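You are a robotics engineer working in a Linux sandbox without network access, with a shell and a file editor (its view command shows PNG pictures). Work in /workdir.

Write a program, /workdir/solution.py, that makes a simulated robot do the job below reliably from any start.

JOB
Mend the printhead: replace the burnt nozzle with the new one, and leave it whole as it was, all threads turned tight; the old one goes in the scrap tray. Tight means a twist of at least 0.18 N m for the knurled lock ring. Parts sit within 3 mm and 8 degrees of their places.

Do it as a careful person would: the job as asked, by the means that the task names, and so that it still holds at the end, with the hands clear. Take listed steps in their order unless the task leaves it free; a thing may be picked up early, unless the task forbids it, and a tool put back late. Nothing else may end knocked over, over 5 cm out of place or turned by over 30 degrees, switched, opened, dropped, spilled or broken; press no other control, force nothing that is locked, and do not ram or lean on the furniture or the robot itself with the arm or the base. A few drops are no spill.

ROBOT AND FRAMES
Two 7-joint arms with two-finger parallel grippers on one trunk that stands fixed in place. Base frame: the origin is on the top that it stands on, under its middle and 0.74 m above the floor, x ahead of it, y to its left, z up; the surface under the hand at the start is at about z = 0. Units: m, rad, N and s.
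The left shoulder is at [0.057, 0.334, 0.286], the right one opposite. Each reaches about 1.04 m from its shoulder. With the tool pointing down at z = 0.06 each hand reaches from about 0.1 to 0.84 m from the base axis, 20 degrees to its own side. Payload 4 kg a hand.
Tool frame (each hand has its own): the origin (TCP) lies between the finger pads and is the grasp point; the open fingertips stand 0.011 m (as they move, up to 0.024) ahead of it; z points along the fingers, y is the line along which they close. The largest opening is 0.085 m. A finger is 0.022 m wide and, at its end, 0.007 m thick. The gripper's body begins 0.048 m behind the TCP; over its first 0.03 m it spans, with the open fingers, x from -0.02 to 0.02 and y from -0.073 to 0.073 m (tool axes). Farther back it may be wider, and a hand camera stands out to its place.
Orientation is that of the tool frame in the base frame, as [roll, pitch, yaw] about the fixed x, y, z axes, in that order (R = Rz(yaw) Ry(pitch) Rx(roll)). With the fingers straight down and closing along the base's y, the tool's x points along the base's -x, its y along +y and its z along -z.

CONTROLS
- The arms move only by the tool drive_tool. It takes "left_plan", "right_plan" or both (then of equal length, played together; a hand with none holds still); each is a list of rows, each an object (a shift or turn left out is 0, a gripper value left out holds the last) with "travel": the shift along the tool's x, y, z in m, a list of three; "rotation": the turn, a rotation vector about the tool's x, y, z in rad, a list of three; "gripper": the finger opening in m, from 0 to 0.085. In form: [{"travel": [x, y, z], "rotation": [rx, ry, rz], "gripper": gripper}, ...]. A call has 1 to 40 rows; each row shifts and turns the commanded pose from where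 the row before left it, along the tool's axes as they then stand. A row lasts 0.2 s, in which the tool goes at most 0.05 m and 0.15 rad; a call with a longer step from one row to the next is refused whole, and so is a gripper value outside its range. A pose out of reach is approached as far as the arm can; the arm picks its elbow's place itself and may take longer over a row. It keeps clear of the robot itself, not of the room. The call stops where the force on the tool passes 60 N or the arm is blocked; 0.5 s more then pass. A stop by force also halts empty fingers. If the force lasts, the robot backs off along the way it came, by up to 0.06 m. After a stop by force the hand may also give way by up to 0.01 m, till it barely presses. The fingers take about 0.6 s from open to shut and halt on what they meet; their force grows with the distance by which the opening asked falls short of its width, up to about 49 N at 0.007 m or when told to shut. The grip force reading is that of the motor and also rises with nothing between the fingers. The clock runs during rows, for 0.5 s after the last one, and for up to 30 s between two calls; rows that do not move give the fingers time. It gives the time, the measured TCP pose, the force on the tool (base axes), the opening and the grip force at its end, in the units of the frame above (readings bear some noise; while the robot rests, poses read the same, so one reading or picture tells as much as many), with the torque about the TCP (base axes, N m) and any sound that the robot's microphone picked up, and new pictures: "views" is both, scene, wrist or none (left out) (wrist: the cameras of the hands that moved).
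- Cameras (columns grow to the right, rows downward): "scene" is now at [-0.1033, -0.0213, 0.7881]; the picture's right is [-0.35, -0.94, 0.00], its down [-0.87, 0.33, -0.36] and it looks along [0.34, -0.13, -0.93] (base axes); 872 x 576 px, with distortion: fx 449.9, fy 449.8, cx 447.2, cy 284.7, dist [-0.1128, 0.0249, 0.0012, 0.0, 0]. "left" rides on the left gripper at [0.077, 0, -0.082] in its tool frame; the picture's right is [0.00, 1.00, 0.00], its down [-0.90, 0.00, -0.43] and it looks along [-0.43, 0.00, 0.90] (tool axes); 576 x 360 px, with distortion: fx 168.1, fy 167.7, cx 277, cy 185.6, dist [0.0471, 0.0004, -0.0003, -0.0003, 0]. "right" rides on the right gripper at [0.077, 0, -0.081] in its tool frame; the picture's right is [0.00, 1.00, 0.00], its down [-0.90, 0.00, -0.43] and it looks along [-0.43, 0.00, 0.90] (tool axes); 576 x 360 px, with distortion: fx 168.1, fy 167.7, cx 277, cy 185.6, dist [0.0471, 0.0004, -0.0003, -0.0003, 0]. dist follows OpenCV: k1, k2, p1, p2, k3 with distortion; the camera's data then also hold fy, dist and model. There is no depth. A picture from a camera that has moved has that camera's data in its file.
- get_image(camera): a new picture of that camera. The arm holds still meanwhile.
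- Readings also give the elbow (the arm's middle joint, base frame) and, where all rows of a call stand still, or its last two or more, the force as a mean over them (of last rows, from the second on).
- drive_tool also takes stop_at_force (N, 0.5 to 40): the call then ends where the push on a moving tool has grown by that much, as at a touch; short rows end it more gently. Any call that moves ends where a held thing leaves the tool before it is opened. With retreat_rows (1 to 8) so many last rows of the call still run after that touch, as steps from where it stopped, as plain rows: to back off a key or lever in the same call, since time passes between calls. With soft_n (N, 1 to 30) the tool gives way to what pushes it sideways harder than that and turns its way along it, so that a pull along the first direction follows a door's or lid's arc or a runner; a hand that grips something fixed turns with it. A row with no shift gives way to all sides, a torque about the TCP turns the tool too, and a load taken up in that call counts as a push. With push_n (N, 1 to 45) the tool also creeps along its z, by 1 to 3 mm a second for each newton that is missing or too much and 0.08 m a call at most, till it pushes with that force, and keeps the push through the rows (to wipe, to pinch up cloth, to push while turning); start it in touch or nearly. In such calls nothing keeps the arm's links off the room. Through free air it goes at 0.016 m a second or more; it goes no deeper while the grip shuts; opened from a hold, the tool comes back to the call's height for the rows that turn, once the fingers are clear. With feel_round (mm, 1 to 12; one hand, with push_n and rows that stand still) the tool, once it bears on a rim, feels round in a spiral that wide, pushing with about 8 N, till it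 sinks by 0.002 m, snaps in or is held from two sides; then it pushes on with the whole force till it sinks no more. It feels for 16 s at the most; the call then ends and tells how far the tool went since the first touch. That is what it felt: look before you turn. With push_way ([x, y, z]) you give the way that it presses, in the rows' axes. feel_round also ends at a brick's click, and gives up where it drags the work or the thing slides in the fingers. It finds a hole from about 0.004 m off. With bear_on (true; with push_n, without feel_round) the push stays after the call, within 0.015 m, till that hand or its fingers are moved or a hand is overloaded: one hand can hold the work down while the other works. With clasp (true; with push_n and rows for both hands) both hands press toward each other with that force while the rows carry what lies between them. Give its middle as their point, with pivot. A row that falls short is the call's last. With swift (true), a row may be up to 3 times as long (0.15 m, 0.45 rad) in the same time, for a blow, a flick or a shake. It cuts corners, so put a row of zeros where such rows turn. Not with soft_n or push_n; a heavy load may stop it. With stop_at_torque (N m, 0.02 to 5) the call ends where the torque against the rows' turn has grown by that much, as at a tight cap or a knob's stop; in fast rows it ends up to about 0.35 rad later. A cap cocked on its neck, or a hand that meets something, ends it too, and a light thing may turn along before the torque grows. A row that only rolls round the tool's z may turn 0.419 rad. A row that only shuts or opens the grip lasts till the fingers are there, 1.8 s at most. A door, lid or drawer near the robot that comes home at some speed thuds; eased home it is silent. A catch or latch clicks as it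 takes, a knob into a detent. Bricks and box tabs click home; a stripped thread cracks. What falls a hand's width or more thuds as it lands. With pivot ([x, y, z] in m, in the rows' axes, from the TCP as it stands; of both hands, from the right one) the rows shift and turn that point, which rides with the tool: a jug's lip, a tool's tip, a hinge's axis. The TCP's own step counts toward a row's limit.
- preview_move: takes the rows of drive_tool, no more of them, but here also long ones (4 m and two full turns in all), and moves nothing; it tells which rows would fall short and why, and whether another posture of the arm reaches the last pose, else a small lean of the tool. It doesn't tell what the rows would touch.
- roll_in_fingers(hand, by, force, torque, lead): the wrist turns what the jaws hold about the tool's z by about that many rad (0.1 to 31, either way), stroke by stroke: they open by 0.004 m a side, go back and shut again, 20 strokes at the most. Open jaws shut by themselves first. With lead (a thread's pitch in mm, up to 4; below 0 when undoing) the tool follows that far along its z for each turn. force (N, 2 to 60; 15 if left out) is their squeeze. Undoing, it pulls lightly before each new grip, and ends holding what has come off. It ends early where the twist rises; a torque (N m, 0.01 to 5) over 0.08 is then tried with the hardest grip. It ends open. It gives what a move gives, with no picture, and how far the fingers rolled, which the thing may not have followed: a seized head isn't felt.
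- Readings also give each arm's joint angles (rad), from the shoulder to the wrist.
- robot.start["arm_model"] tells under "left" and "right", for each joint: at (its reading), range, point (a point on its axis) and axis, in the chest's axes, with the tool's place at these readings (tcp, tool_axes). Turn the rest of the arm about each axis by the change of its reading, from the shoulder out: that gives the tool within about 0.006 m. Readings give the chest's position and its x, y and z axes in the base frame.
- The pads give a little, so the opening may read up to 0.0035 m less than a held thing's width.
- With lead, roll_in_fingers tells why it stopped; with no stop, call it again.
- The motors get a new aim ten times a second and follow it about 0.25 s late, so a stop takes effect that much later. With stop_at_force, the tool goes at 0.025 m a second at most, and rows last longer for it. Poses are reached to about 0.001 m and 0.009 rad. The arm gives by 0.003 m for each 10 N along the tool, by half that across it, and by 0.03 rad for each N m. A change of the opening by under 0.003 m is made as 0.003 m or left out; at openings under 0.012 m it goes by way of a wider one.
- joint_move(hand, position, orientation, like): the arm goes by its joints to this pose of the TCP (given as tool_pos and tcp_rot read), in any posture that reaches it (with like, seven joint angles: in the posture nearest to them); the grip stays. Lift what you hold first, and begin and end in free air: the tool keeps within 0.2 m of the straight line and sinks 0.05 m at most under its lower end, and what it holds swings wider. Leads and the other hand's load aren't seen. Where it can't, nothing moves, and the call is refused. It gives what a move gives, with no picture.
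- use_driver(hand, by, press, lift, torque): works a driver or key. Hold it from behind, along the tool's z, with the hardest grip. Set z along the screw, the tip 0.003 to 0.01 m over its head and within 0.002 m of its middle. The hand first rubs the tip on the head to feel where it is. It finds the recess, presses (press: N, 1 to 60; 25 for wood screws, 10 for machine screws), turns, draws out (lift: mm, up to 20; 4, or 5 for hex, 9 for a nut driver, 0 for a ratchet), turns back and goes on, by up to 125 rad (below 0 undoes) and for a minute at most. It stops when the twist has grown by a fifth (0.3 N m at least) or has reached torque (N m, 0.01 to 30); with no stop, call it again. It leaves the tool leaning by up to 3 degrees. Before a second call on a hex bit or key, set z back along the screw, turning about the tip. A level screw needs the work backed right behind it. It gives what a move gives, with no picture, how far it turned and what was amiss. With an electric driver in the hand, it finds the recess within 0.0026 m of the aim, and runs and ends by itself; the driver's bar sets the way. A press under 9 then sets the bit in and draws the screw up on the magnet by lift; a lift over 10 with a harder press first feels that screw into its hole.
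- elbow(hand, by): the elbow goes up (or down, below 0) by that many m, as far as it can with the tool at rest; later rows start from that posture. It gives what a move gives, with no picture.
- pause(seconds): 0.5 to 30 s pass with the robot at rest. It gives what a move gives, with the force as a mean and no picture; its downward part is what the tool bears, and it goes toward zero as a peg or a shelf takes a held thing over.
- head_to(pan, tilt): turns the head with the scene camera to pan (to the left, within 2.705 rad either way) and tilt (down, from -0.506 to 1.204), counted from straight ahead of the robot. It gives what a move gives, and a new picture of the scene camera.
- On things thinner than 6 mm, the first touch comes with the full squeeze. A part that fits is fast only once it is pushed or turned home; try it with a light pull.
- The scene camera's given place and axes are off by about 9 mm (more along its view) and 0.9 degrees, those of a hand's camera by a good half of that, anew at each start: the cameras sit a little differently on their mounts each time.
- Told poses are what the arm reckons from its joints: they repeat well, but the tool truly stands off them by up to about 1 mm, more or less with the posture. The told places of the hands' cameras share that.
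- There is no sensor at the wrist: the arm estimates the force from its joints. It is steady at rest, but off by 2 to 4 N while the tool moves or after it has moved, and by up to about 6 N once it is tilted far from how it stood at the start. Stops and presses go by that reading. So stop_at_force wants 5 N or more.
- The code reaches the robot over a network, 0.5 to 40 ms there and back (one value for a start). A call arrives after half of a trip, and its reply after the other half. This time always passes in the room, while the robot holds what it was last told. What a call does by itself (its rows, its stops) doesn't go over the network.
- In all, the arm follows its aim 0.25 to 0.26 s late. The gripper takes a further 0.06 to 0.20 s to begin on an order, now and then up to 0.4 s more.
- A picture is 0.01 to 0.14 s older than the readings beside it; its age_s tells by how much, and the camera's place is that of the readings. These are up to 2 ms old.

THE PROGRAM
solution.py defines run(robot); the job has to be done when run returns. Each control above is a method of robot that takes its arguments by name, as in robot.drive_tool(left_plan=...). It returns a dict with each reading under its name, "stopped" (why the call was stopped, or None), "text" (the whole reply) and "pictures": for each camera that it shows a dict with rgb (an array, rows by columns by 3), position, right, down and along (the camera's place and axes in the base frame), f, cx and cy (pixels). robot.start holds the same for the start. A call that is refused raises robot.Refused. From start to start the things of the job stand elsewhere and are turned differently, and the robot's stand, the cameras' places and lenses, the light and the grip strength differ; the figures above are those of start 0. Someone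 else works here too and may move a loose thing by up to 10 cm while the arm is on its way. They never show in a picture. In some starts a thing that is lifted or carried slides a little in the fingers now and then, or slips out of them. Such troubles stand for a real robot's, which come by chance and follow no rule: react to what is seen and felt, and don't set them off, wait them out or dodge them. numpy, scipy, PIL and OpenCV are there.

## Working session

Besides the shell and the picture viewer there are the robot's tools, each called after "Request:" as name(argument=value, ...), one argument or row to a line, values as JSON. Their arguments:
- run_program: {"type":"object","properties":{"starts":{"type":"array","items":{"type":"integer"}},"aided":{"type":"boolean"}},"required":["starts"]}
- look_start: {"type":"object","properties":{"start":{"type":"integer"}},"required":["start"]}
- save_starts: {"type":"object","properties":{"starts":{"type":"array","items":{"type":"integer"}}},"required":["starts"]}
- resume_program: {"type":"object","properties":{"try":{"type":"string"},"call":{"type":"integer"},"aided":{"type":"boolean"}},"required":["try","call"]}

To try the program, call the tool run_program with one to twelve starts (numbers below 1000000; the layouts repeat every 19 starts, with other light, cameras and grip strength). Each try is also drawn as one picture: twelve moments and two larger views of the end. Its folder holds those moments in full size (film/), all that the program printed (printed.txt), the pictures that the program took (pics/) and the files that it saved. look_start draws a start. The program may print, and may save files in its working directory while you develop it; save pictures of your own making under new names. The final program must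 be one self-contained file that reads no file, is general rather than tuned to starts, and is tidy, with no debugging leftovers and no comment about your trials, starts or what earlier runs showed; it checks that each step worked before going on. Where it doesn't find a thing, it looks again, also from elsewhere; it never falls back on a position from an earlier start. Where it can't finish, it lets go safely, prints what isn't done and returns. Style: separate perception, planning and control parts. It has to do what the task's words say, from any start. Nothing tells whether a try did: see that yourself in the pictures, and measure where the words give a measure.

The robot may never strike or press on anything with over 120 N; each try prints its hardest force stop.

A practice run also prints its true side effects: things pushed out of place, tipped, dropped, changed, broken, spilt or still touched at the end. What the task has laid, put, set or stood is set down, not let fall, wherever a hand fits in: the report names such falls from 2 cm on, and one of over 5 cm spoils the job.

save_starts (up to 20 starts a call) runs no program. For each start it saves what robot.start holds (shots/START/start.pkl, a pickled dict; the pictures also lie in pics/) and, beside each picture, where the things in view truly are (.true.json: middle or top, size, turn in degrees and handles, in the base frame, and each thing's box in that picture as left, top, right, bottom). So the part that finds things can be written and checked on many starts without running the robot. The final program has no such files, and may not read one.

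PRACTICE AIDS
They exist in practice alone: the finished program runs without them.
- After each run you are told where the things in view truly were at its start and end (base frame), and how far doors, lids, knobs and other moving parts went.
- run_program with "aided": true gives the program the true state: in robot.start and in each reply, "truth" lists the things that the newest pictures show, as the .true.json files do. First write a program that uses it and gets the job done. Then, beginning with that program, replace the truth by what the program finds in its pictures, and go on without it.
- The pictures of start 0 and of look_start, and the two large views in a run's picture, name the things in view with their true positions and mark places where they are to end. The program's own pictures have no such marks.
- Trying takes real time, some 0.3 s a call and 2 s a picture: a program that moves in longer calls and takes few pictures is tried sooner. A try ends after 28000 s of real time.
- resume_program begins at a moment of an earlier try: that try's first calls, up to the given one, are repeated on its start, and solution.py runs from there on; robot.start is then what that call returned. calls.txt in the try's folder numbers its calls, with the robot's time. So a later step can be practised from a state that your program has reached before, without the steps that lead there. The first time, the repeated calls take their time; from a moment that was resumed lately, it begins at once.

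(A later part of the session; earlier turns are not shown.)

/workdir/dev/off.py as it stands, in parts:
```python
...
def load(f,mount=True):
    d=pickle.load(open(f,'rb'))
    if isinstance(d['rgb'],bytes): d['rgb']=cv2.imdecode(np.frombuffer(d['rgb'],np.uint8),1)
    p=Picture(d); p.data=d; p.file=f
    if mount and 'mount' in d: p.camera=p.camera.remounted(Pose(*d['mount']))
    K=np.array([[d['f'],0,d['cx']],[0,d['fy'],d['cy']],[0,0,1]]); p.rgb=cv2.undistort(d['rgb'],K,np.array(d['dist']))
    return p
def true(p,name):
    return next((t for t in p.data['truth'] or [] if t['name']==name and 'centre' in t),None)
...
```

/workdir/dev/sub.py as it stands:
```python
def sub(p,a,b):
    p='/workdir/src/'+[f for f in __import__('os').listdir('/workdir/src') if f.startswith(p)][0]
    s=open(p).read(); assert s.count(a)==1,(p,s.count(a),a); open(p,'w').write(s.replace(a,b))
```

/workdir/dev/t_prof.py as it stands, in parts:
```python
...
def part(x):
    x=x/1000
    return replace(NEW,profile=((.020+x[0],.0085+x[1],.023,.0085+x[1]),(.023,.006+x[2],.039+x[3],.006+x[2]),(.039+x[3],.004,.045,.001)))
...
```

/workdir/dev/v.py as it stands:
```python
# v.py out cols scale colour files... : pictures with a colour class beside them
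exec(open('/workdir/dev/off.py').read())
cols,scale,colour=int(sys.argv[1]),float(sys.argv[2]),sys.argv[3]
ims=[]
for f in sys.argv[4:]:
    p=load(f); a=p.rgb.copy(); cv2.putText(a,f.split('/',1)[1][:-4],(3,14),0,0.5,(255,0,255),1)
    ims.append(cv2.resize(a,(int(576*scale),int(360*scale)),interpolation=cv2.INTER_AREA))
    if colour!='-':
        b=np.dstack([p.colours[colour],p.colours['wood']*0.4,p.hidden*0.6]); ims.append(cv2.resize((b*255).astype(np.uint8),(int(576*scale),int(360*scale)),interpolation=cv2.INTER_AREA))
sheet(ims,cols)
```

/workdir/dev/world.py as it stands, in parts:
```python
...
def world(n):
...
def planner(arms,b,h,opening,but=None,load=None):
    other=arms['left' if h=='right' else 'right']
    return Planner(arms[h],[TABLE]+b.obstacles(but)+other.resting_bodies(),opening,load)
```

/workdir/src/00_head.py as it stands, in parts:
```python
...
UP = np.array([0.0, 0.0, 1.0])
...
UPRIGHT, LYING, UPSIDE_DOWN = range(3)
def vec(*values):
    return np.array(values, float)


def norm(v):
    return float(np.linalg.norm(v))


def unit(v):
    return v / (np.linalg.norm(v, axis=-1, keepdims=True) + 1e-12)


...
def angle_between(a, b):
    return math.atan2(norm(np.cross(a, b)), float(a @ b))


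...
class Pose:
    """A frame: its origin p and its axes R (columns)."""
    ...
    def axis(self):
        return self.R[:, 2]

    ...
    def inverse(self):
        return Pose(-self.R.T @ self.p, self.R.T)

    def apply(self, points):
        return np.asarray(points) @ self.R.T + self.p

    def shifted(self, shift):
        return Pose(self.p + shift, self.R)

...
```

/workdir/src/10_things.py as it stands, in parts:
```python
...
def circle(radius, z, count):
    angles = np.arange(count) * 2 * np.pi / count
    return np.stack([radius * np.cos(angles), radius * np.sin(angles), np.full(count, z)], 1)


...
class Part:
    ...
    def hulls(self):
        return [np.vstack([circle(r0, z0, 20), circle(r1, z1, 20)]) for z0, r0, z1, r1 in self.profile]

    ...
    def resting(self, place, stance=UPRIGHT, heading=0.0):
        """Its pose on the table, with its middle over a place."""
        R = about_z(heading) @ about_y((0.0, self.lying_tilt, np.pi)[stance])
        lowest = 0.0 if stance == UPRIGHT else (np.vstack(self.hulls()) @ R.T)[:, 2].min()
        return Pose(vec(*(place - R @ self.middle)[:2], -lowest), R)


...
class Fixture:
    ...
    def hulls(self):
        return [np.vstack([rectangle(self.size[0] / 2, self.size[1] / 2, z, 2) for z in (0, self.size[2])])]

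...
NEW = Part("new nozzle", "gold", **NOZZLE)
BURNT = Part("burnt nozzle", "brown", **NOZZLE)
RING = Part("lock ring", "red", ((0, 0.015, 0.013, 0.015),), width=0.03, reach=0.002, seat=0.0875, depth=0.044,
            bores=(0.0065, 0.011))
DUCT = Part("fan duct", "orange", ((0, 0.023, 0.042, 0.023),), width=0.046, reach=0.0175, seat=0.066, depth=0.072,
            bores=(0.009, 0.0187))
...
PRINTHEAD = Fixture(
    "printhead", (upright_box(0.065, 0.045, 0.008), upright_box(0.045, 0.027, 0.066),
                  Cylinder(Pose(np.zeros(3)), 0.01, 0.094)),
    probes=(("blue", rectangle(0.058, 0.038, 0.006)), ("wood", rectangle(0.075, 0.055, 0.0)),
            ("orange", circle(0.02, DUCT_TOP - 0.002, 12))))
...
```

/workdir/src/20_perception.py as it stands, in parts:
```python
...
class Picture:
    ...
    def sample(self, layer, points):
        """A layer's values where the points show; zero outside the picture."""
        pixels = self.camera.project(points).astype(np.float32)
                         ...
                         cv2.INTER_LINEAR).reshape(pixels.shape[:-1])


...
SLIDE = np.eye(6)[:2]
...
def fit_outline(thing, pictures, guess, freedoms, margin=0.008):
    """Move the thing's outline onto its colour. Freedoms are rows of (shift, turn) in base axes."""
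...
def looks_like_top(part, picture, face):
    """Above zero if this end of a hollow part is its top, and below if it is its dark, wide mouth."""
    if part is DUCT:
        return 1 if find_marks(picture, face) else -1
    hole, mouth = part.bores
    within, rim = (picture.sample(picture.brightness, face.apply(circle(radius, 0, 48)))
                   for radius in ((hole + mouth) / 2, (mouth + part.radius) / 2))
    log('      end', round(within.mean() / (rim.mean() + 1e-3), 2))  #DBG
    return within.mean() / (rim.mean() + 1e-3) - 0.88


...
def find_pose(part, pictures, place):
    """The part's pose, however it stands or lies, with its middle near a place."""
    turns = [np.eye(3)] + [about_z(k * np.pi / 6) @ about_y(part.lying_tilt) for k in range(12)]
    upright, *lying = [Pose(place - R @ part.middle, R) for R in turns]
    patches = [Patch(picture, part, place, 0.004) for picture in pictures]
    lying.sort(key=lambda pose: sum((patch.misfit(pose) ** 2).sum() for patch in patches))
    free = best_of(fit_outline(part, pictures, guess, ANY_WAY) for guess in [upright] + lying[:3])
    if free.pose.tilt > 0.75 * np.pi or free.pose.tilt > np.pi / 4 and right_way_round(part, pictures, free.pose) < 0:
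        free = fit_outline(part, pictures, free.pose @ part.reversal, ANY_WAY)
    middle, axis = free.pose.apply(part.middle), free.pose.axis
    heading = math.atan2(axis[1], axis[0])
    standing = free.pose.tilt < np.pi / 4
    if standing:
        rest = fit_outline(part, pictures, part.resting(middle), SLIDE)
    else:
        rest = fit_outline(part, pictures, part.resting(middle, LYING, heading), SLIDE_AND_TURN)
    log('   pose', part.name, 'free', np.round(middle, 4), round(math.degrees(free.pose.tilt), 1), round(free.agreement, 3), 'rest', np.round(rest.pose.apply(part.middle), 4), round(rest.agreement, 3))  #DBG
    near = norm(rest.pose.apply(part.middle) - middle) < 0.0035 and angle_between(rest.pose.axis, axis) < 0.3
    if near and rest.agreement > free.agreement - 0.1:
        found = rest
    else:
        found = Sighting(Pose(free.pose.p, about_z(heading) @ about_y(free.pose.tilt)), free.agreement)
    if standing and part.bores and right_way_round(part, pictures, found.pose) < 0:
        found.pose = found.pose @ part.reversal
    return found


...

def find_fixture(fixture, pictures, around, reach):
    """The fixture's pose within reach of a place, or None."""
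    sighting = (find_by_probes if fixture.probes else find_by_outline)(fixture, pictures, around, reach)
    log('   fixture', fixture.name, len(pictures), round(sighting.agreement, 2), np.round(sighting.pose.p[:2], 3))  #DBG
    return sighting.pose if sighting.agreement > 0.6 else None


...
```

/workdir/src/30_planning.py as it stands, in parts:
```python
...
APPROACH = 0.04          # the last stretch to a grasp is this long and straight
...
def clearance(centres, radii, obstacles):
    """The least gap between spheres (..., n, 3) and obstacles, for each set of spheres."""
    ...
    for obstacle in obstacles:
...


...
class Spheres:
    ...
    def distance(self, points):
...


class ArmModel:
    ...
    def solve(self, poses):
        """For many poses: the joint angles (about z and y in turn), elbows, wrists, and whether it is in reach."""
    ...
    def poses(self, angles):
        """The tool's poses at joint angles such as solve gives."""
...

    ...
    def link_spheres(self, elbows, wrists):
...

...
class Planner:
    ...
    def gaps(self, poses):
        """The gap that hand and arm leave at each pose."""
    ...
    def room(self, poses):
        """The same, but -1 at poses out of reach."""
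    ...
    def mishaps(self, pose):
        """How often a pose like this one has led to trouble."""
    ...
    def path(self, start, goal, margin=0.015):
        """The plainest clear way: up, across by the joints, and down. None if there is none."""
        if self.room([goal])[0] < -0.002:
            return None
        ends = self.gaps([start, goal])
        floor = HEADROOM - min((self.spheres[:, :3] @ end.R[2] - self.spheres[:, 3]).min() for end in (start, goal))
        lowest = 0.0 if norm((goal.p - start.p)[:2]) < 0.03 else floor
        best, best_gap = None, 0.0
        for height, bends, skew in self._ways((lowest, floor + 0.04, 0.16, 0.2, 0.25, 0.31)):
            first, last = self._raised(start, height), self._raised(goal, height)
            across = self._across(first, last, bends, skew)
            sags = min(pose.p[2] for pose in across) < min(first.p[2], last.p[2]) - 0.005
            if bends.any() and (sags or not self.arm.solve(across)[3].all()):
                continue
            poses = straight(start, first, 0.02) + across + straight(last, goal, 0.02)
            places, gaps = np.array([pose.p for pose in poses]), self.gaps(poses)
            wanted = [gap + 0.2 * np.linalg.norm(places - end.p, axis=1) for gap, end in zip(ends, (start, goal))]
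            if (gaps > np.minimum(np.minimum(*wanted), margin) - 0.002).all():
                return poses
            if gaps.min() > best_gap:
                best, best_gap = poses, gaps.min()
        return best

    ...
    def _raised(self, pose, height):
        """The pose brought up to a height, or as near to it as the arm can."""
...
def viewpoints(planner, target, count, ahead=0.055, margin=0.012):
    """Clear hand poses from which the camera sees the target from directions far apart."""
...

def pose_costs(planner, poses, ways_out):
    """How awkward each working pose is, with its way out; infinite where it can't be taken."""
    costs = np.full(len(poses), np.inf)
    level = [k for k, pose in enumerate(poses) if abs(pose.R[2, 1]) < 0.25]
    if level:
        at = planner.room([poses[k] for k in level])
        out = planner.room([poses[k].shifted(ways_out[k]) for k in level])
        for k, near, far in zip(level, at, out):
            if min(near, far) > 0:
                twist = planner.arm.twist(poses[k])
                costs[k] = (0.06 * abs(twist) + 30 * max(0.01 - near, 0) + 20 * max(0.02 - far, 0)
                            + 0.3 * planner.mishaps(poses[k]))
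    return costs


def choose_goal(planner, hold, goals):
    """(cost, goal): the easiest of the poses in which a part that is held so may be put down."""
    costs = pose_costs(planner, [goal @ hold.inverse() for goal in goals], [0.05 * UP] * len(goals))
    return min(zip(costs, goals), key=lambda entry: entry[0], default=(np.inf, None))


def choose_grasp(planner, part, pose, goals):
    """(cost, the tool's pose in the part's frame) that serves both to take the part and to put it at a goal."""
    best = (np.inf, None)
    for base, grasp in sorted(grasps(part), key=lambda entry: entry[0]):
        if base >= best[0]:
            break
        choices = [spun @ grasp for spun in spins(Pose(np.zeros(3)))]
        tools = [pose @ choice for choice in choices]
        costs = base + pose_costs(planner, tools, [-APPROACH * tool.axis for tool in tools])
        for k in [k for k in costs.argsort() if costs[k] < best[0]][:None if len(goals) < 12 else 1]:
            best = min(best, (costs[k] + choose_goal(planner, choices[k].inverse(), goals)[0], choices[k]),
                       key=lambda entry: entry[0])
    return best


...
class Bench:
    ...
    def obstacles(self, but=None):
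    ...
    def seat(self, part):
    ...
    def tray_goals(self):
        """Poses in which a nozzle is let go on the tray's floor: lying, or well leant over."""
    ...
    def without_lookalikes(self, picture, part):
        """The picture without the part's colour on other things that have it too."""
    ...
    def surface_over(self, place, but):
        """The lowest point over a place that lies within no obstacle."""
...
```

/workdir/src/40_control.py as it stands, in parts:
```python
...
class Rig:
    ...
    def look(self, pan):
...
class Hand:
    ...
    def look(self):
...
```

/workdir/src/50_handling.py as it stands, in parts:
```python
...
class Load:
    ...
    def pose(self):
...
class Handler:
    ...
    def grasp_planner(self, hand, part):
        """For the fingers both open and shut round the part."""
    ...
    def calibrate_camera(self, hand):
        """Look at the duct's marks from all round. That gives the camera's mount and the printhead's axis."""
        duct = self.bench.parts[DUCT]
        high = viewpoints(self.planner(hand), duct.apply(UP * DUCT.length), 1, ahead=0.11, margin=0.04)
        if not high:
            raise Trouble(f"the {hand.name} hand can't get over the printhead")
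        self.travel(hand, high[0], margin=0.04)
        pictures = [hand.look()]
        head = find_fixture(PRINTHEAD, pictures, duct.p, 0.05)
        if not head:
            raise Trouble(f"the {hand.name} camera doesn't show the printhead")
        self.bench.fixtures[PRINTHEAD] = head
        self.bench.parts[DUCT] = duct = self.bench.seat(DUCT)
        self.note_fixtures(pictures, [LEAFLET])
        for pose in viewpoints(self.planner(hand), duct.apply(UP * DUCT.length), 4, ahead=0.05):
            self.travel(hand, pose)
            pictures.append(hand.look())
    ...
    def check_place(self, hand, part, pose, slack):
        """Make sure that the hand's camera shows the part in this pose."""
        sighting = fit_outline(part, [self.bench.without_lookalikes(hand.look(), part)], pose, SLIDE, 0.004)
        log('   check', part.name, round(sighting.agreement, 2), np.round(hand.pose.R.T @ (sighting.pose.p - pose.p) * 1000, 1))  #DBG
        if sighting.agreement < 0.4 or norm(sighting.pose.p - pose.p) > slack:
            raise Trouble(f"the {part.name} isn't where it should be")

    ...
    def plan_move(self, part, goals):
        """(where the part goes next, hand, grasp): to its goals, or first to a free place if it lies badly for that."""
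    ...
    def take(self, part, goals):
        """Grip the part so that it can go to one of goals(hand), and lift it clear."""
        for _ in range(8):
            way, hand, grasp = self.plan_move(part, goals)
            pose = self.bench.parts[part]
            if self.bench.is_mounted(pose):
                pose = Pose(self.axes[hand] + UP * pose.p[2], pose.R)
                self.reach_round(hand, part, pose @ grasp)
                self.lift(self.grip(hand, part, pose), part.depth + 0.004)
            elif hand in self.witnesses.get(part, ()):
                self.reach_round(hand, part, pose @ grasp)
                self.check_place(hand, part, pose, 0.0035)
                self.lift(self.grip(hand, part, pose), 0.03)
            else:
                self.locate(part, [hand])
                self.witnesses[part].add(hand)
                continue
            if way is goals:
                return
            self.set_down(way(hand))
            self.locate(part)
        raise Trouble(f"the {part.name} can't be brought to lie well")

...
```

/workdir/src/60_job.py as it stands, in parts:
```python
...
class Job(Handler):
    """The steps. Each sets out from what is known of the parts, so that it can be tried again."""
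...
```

View /workdir/pics/a.png

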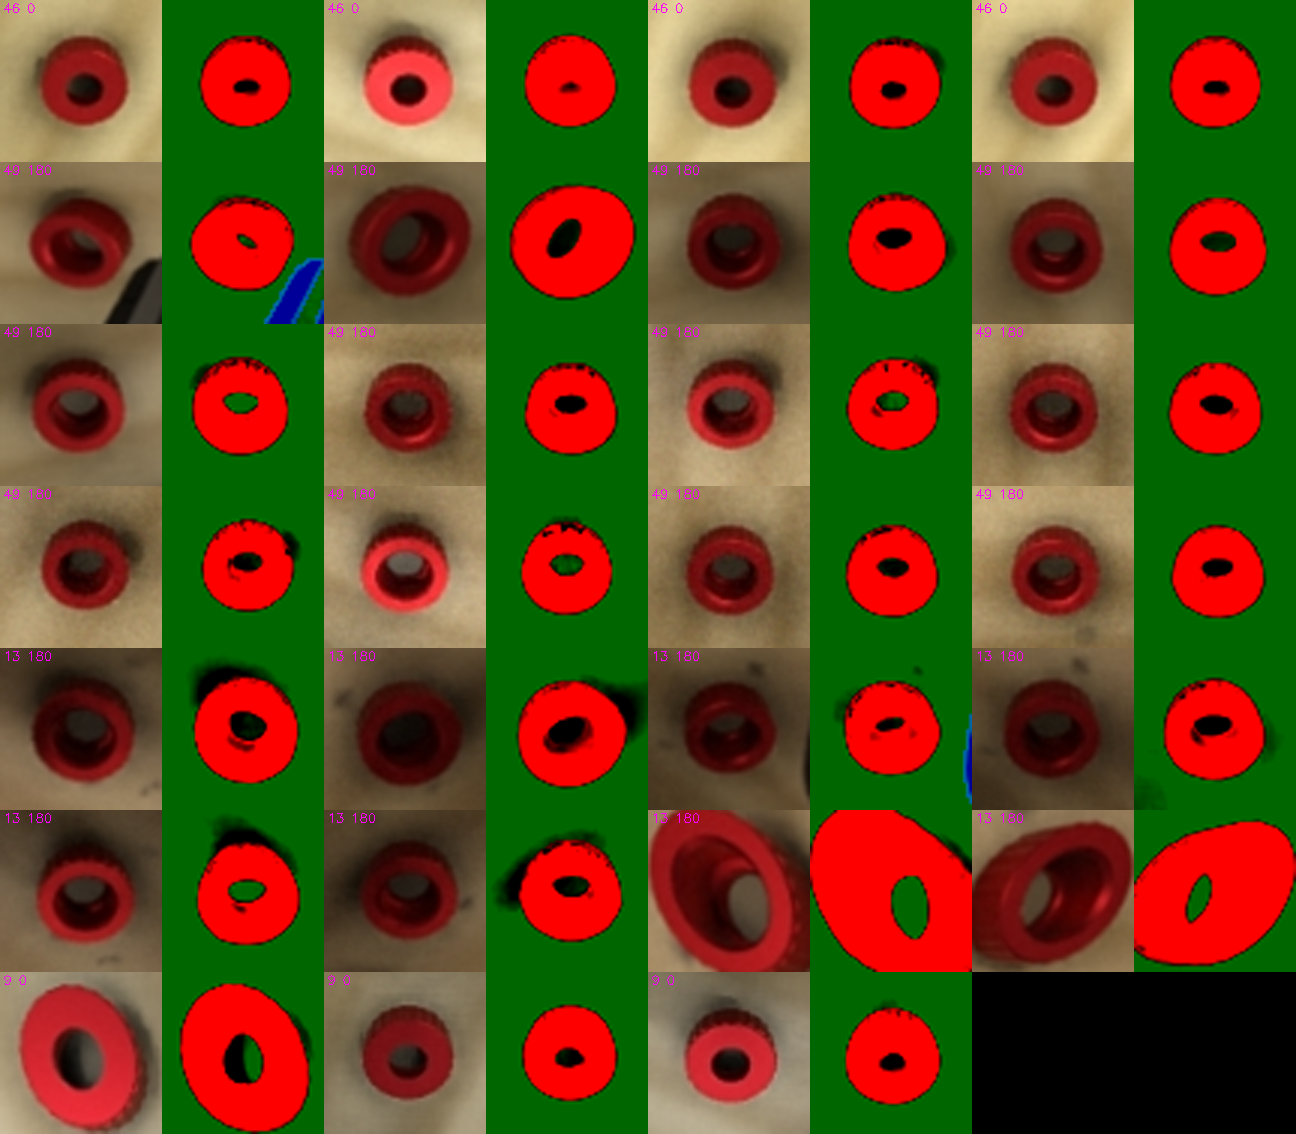

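```bash
cd /workdir && cat > /tmp/ed.py <<'E'
exec(open('/workdir/dev/sub.py').read())
sub('20','''    near = norm(rest.pose.apply(part.middle) - middle) < 0.0035 and angle_between(rest.pose.axis, axis) < 0.3
    if near and rest.agreement > free.agreement - 0.1:''','''    if norm(rest.pose.apply(part.middle) - middle) < 0.0035 and rest.agreement > free.agreement - 0.1:''')
E
python3 /tmp/ed.py; cat > dev/groups.py <<'E'
exec(open('/workdir/dev/off.py').read())
TN={NEW:'new nozzle',BURNT:'burnt nozzle',RING:'knurled lock ring',DUCT:'fan duct'}
def groups(pattern,part):
    for d in sorted(glob.glob(pattern)):
        L=open(d+'/log.txt').read().split('\n'); cur=[]
        for l in L:
            if 'picture' in l and 'look_round' in l: cur.append(f"{d}/{int(l.split()[0][1:]):03d}_look_round.pkl")
            elif l.startswith('   pose') or l.startswith('TROUBLE') or 'overviews' in l:
                if l.startswith('   pose '+part.name) and len(cur)>1: yield cur[-3:]
                cur=[]
E
cat > dev/t_end.py <<'E'
exec(open('/workdir/dev/groups.py').read())
def log(*a): pass
res={}; seen={}
for g in list(groups('runs/01[89]_*',RING))+list(groups('runs/02[02]_*',RING)):
    ps=[load(f) for f in g]; t=true(ps[-1],TN[RING])
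    if not t: continue
    key=(g[0][:17],t['tilt']); seen[key]=seen.get(key,0)+1
    if seen[key]>5: continue
    s=find_pose(RING,ps,np.array(t['centre'])+0.001); pose=s.pose; st=[]
    for p in ps:
        for end in (pose,pose@RING.reversal):
            fc=unit(end.p-p.camera.pose.p)@end.axis
            if fc<-0.2:
                w=p.sample(p.brightness,end.apply(circle(0.0088,0,48))); r=p.sample(p.brightness,end.apply(circle(0.013,0,48)))
                st.append((w.mean()/r.mean(),w.std()/w.mean(),np.percentile(w,20)/np.median(r)))
    res.setdefault(t['tilt'],[]).append((np.mean(st,0) if st else [np.nan]*3,round(math.degrees(pose.tilt)),g[0][5:17]))
for k,v in res.items():
    A=np.array([x[0] for x in v]); print(k,len(v),'min',np.nanmin(A,0).round(2),'med',np.nanmedian(A,0).round(2),'max',np.nanmax(A,0).round(2),[x[1] for x in v if x[1]!=k])
E
python3 dev/t_end.py; grep -n "facing = " src/20*
```

```text
0 45 min [0.92 0.33 0.29] med [1.02 0.39 0.5 ] max [1.08 0.46 0.66] []
180 8 min [0.99 0.32 0.59] med [1.04 0.39 0.63] max [1.07 0.41 0.79] []
90 2 min [1.04 0.15 0.85] med [1.06 0.17 0.88] max [1.08 0.19 0.92] []
242:            facing = unit(end.p - picture.camera.pose.p) @ end.axis
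```

```bash
cd /workdir && grep -h -A1 "picture .* calibrate_camera" runs/0{18,19,20,22}_*/log.txt | grep "fixture printhead" | awk '{print $4}' | sort | uniq -c | head -8 | tr '\n' ' '; python3 dev/v.py 2 1 blue runs/022_start46/007_calibrate_camera.pkl; cp pics/a.png pics/b.png;  python3 dev/v.py 2 1 orange runs/022_start46/007_calibrate_camera.pkl; python3 -c "
from PIL import Image; import numpy as np
Image.fromarray(np.vstack([np.array(Image.open('/workdir/pics/b.png')),np.array(Image.open('/workdir/pics/a.png'))])).save('/workdir/pics/a.png')"
```

```text
      1 0.59       1 0.67       2 0.73       2 0.75       1 0.76       1 0.77       4 0.78       1 0.79 
```

View /workdir/pics/a.png

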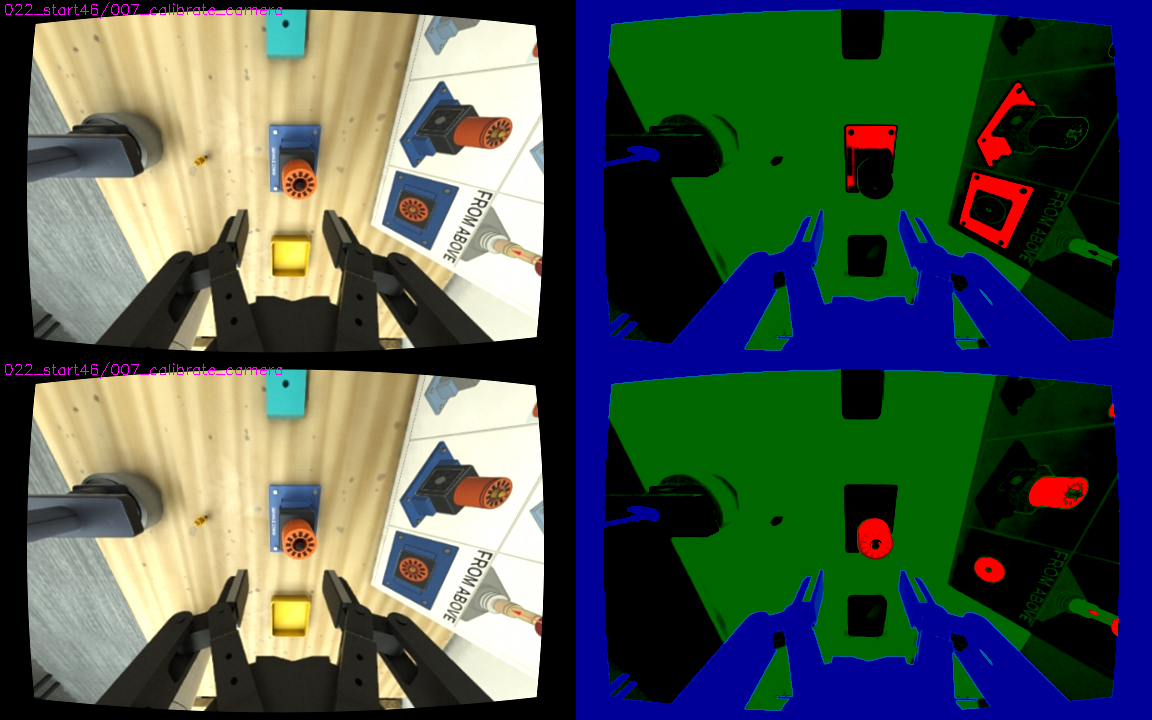

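```bash
cd /workdir && sed -i 's/if fc<-0.2/if fc>0.2/' dev/t_end.py && python3 dev/t_end.py; cat > /tmp/np.py <<'E'
exec(open('/workdir/dev/world.py').read())
arms,b,T=world(13); head=b.fixtures[PRINTHEAD].p
b.parts={NEW:b.seat(NEW)}
a=arms['left']; pl=planner(arms,b,'left',0.032)
for q in ([1.72,1.31,0,1.54,0.71,1.83,0.18],[1.77,1.34,0,1.42,0.68,1.92,0.24]):
    s=a.poses(np.array([q])*a.signs)[0]; print(s.p.round(3),s.axis.round(2),pl.gaps([s]),pl._raised(s,0.3).p.round(3))
    _,e,w,_=a.solve([s]); C=np.vstack([s.apply(pl.spheres[:,:3]),a.link_spheres(e,w)[0][0]]); R=np.r_[pl.spheres[:,3],np.full(10,.052)]
    print(e.round(2),w.round(2),[(k,round(float((o.distance(C)-R).min()),3)) for k,o in enumerate(pl.obstacles) if (o.distance(C)-R).min()<0.03])
    p=pl.path(s,a.rest); print(p and len(p))
E
python3 /tmp/np.py
```

```text
0 45 min [0.99 0.02 0.94] med [1.03 0.03 0.99] max [1.08 0.08 1.06] []
180 8 min [0.62 0.18 0.48] med [0.75 0.27 0.57] max [0.84 0.38 0.63] []
90 2 min [0.86 0.12 0.73] med [0.86 0.14 0.74] max [0.86 0.17 0.76] []
[0.215 0.047 0.104] [0.74 0.67 0.03] [-0.0215925] [0.215 0.047 0.241]
[[-0.   -0.07  0.39]] [[-0.01 -0.16  0.09]] [(0, -0.002), (1, 0.016), (2, -0.002), (3, -0.022)]
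None
[0.184 0.022 0.104] [0.74 0.67 0.05] [-0.0377105] [0.184 0.022 0.153]
[[-0.02 -0.07  0.38]] [[-0.04 -0.19  0.09]] [(0, -0.003), (1, 0.014), (2, -0.006), (3, -0.038)]
None
```

```bash
cd /workdir && cat > /tmp/ed.py <<'E'
exec(open('/workdir/dev/sub.py').read())
sub('20','''    log('      end', round(within.mean() / (rim.mean() + 1e-3), 2))  #DBG
    return within.mean() / (rim.mean() + 1e-3) - 0.88
''','''    log('      end', round(np.percentile(within, 20) / (np.median(rim) + 1e-3), 2))  #DBG
    return np.percentile(within, 20) / (np.median(rim) + 1e-3) - 0.8
''')
sub('20','''def find_fixture(fixture, pictures, around, reach):''','''def find_fixture(fixture, pictures, around, reach, agreement=0.6):''')
sub('20','return sighting.pose if sighting.agreement > 0.6 else None','return sighting.pose if sighting.agreement > agreement else None')
sub('50','find_fixture(PRINTHEAD, pictures, duct.p, 0.05)','find_fixture(PRINTHEAD, pictures, duct.p, 0.05, agreement=0.45)')
sub('50','''        sighting = fit_outline(part, [self.bench.without_lookalikes(hand.look(), part)], pose, SLIDE, 0.004)
''','''        picture = self.bench.without_lookalikes(hand.look(), part)
        sighting = fit_outline(part, [picture], pose, SLIDE, 0.004)
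        aside = np.cross(sighting.pose.p - pose.p, unit(pose.apply(part.middle) - picture.camera.pose.p))
''')
sub('50',"round(sighting.agreement, 2), np.round(hand.pose.R.T @ (sighting.pose.p - pose.p) * 1000, 1))","round(sighting.agreement, 2), round(norm(aside) * 1000, 1))")
sub('50','norm(sighting.pose.p - pose.p) > slack','norm(aside) > slack')
sub('50','self.check_place(hand, part, pose, 0.0035)','self.check_place(hand, part, pose, 0.003)')
s=open('/workdir/src/30_planning.py').read()
a=s.index('def pose_costs('); b=s.index('def choose_goal(')
s=s[:a]+'''def pose_costs(planner, poses):
    """How awkward each working pose is, with its ways out upwards and backwards; infinite where it can't be taken."""
    costs = np.full(len(poses), np.inf)
    level = [k for k, pose in enumerate(poses) if abs(pose.R[2, 1]) < 0.25]
    if level:
        at = planner.room([poses[k] for k in level])
        out = np.minimum(planner.room([poses[k].shifted(0.05 * UP) for k in level]),
                         planner.room([poses[k].shifted(-APPROACH * poses[k].axis) for k in level]))
        for k, near, far in zip(level, at, out):
            if min(near, far) > 0:
                twist = planner.arm.twist(poses[k])
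                costs[k] = (0.06 * abs(twist) + 30 * max(0.01 - near, 0) + 20 * max(0.02 - far, 0)
                            + 0.3 * planner.mishaps(poses[k]))
    return costs


'''+s[b:]
open('/workdir/src/30_planning.py','w').write(s)
sub('30','for goal in goals], [0.05 * UP] * len(goals))','for goal in goals])')
sub('30','''        tools = [pose @ choice for choice in choices]
        costs = base + pose_costs(planner, tools, [-APPROACH * tool.axis for tool in tools])
''','''        costs = base + pose_costs(planner, [pose @ choice for choice in choices])
''')
sub('30','''            wanted = [gap + 0.2 * np.linalg.norm(places - end.p, axis=1) for gap, end in zip(ends, (start, goal))]
            if (gaps > np.minimum(np.minimum(*wanted), margin) - 0.002).all():
                return poses
            if gaps.min() > best_gap:
                best, best_gap = poses, gaps.min()
''','''            gone, to_go = (np.linalg.norm(places - end.p, axis=1) for end in (start, goal))
            if (gaps > np.minimum(np.minimum(ends[0] + 0.2 * gone, ends[1] + 0.2 * to_go), margin) - 0.002).all():
                return poses
            # A hand that is hemmed in at the start only has to come free by and by.
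            least_gap = (gaps - np.minimum(ends[0] - 0.003 + 0.1 * gone, 0)).min()
            if least_gap > best_gap:
                best, best_gap = poses, least_gap
''')
E
python3 /tmp/ed.py; python3 /tmp/np.py | grep -v "^\["; cat > dev/t_lie.py <<'E'
# t_lie.py seed part stance: how many moves bring a randomly dropped part to its goal
exec(open('/workdir/dev/world.py').read())
exec(open('src/40_control.py').read()+open('src/50_handling.py').read()+open('src/60_job.py').read())
def log(*a): pass
rng=np.random.default_rng(int(sys.argv[1])); part={'new':NEW,'ring':RING,'duct':DUCT,'burnt':BURNT}[sys.argv[2]]; stance=int(sys.argv[3])
class Robot: pass
res=[]; T0=time.time()
for n in list(range(19))*int(sys.argv[4]):
    arms,b,T=world(n); head=b.fixtures[PRINTHEAD].p
    r=Robot(); r.start=pickle.load(open(f'shots/{n}/start.pkl','rb')); job=Job(r); job.bench=b; job.axes={h:head for h in job.hands}
    b.parts={}
    while True:
        c=head+vec(rng.uniform(-.25,.2),rng.uniform(-.25,.25),0); pose=part.resting(c,stance,rng.uniform(-3.2,3.2))
        if clearance(pose.apply(np.vstack(part.hulls()+[np.zeros(3)]))[None],0.,b.obstacles()+[a.pillar for a in arms.values()])[0]>0.004: break
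    b.parts[part]=pose; goals=(lambda h:b.tray_goals()) if part is BURNT else partial(job.seat_goals,part); steps=[]
    gap=clearance(pose.apply(np.vstack(part.hulls()))[None],0.,b.obstacles(part))[0]
    views=max(len(viewpoints(job.planner(h,0.06),b.surface_over(pose.apply(part.middle),part),3,0.065)) for h in job.hands)
    try:
        for k in range(6):
            way,hand,grasp=job.plan_move(part,goals); steps.append(round(math.degrees(angle_between(grasp.axis,-UP))))
            if way is goals: break
            b.parts[part]=choose_goal(job.grasp_planner(hand,part),grasp.inverse(),way(hand))[1]
            if part.bores and b.parts[part].stance==UPRIGHT: b.parts[part]=Pose(b.parts[part].p)
        else: steps.append('LOOP')
    except Trouble: steps.append('STUCK')
    if isinstance(steps[-1],str) or views<2: print('  ',n,np.round(c-head,3)[:2],np.round(c,2)[:2],np.round(pose.axis,1),'gap',round(gap,3),steps,'views',views)
    res.append(steps)
print(sys.argv[2:],sum(isinstance(s[-1],str) for s in res),'of',len(res),np.bincount([len(s) for s in res]),round((time.time()-T0)/len(res),1))
E
(python3 dev/t_lie.py 1 new 1 2; python3 dev/t_lie.py 1 burnt 1 1; python3 dev/t_lie.py 1 duct 1 1) > /tmp/a.txt & (python3 dev/t_lie.py 2 ring 1 1;  python3 dev/t_lie.py 2 ring 2 1; python3 dev/t_lie.py 2 ring 0 1; python3 dev/t_lie.py 2 duct 2 1) > /tmp/b.txt; wait; cat /tmp/a.txt /tmp/b.txt
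```

```text
46
47
   4 [-0.158 -0.119] [ 0.08 -0.05] [-0.   1.  -0.1] gap 0.042 ['STUCK'] views 3
   7 [0.1   0.057] [0.29 0.07] [-0.9  0.4 -0.1] gap 0.042 [90, 90, 90, 90, 90, 90, 'LOOP'] views 3
   8 [-0.222  0.071] [0.07 0.04] [-0.6  0.8 -0.1] gap 0.023 ['STUCK'] views 3
   15 [-0.153  0.07 ] [ 0.09 -0.02] [-0.4  0.9 -0.1] gap 0.033 ['STUCK'] views 3
   16 [-0.239  0.087] [0.1  0.05] [-0.9  0.4 -0.1] gap 0.058 ['STUCK'] views 3
   2 [ 0.061 -0.161] [ 0.35 -0.1 ] [ 0.8 -0.6 -0.1] gap 0.018 ['STUCK'] views 3
   7 [ 0.064 -0.186] [ 0.25 -0.17] [ 0.7 -0.7 -0.1] gap 0.005 ['STUCK'] views 3
   10 [-0.201 -0.148] [ 0.14 -0.18] [ 0.2 -1.  -0.1] gap 0.151 ['STUCK'] views 3
   12 [0.187 0.137] [0.53 0.25] [-0.3  0.9 -0.1] gap 0.011 ['STUCK'] views 0
['new', '1', '2'] 9 of 38 [ 0 35  2  0  0  0  0  1] 1.2
   4 [-0.158 -0.119] [ 0.08 -0.05] [-0.   1.  -0.1] gap 0.042 ['STUCK'] views 3
   8 [-0.222  0.071] [0.07 0.04] [-0.6  0.8 -0.1] gap 0.023 ['STUCK'] views 3
   15 [-0.153  0.07 ] [ 0.09 -0.02] [-0.4  0.9 -0.1] gap 0.033 ['STUCK'] views 3
   16 [-0.239  0.087] [0.1  0.05] [-0.9  0.4 -0.1] gap 0.058 ['STUCK'] views 3
['burnt', '1', '1'] 4 of 19 [ 0 19] 1.0
   8 [-0.222  0.071] [0.07 0.04] [-0.6  0.8  0. ] gap 0.006 ['STUCK'] views 3
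   15 [-0.153  0.07 ] [ 0.09 -0.02] [-0.4  0.9  0. ] gap 0.011 ['STUCK'] views 3
['duct', '1', '1'] 2 of 19 [0 2 9 7 1] 4.2
   2 [-0.165 -0.222] [ 0.12 -0.16] [ 0.1 -1.   0. ] gap 0.105 [120, 80, 80, 80, 80, 80, 'LOOP'] views 3
   3 [-0.055  0.085] [0.23 0.2 ] [ 0.9 -0.5  0. ] gap 0.012 [100, 120, 120, 120, 120, 120, 'LOOP'] views 3
   12 [-0.077  0.237] [0.26 0.35] [0.8 0.6 0. ] gap 0.019 [100, 120, 120, 120, 120, 120, 'LOOP'] views 3
['ring', '1', '1'] 3 of 19 [0 0 9 6 0 1 0 3] 6.9
   2 [-0.165 -0.222] [ 0.12 -0.16] [ 0. -0. -1.] gap 0.106 [165, 180, 180, 180, 180, 180, 'LOOP'] views 3
   3 [-0.055  0.085] [0.23 0.2 ] [ 0. -0. -1.] gap 0.007 [180, 135, 120, 120, 120, 120, 'LOOP'] views 3
   5 [-0.074 -0.156] [ 0.22 -0.24] [ 0. -0. -1.] gap 0.022 [180, 180, 180, 180, 180, 180, 'LOOP'] views 3
   9 [-0.097  0.011] [0.24 0.13] [-0. -0. -1.] gap 0.037 [180, 135, 120, 120, 120, 120, 'LOOP'] views 3
   10 [-0.205 -0.231] [ 0.14 -0.27] [ 0.  0. -1.] gap 0.145 [120, 60, 60, 120, 120, 60, 'LOOP'] views 3
   12 [-0.077  0.237] [0.26 0.35] [ 0.  0. -1.] gap 0.02 [135, 120, 120, 120, 120, 120, 'LOOP'] views 3
['ring', '2', '1'] 6 of 19 [ 0  0  0 11  2  0  0  6] 12.4
['ring', '0', '1'] 0 of 19 [ 0 19] 0.8
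   2 [-0.165 -0.222] [ 0.12 -0.16] [ 0. -0. -1.] gap 0.098 [165, 180, 180, 180, 180, 180, 'LOOP'] views 3
   3 [0.035 0.234] [0.32 0.35] [ 0.  0. -1.] gap 0.01 [135, 135, 135, 135, 135, 135, 'LOOP'] views 3
['duct', '2', '1'] 2 of 19 [ 0  0  0 16  1  0  0  2] 9.4
```

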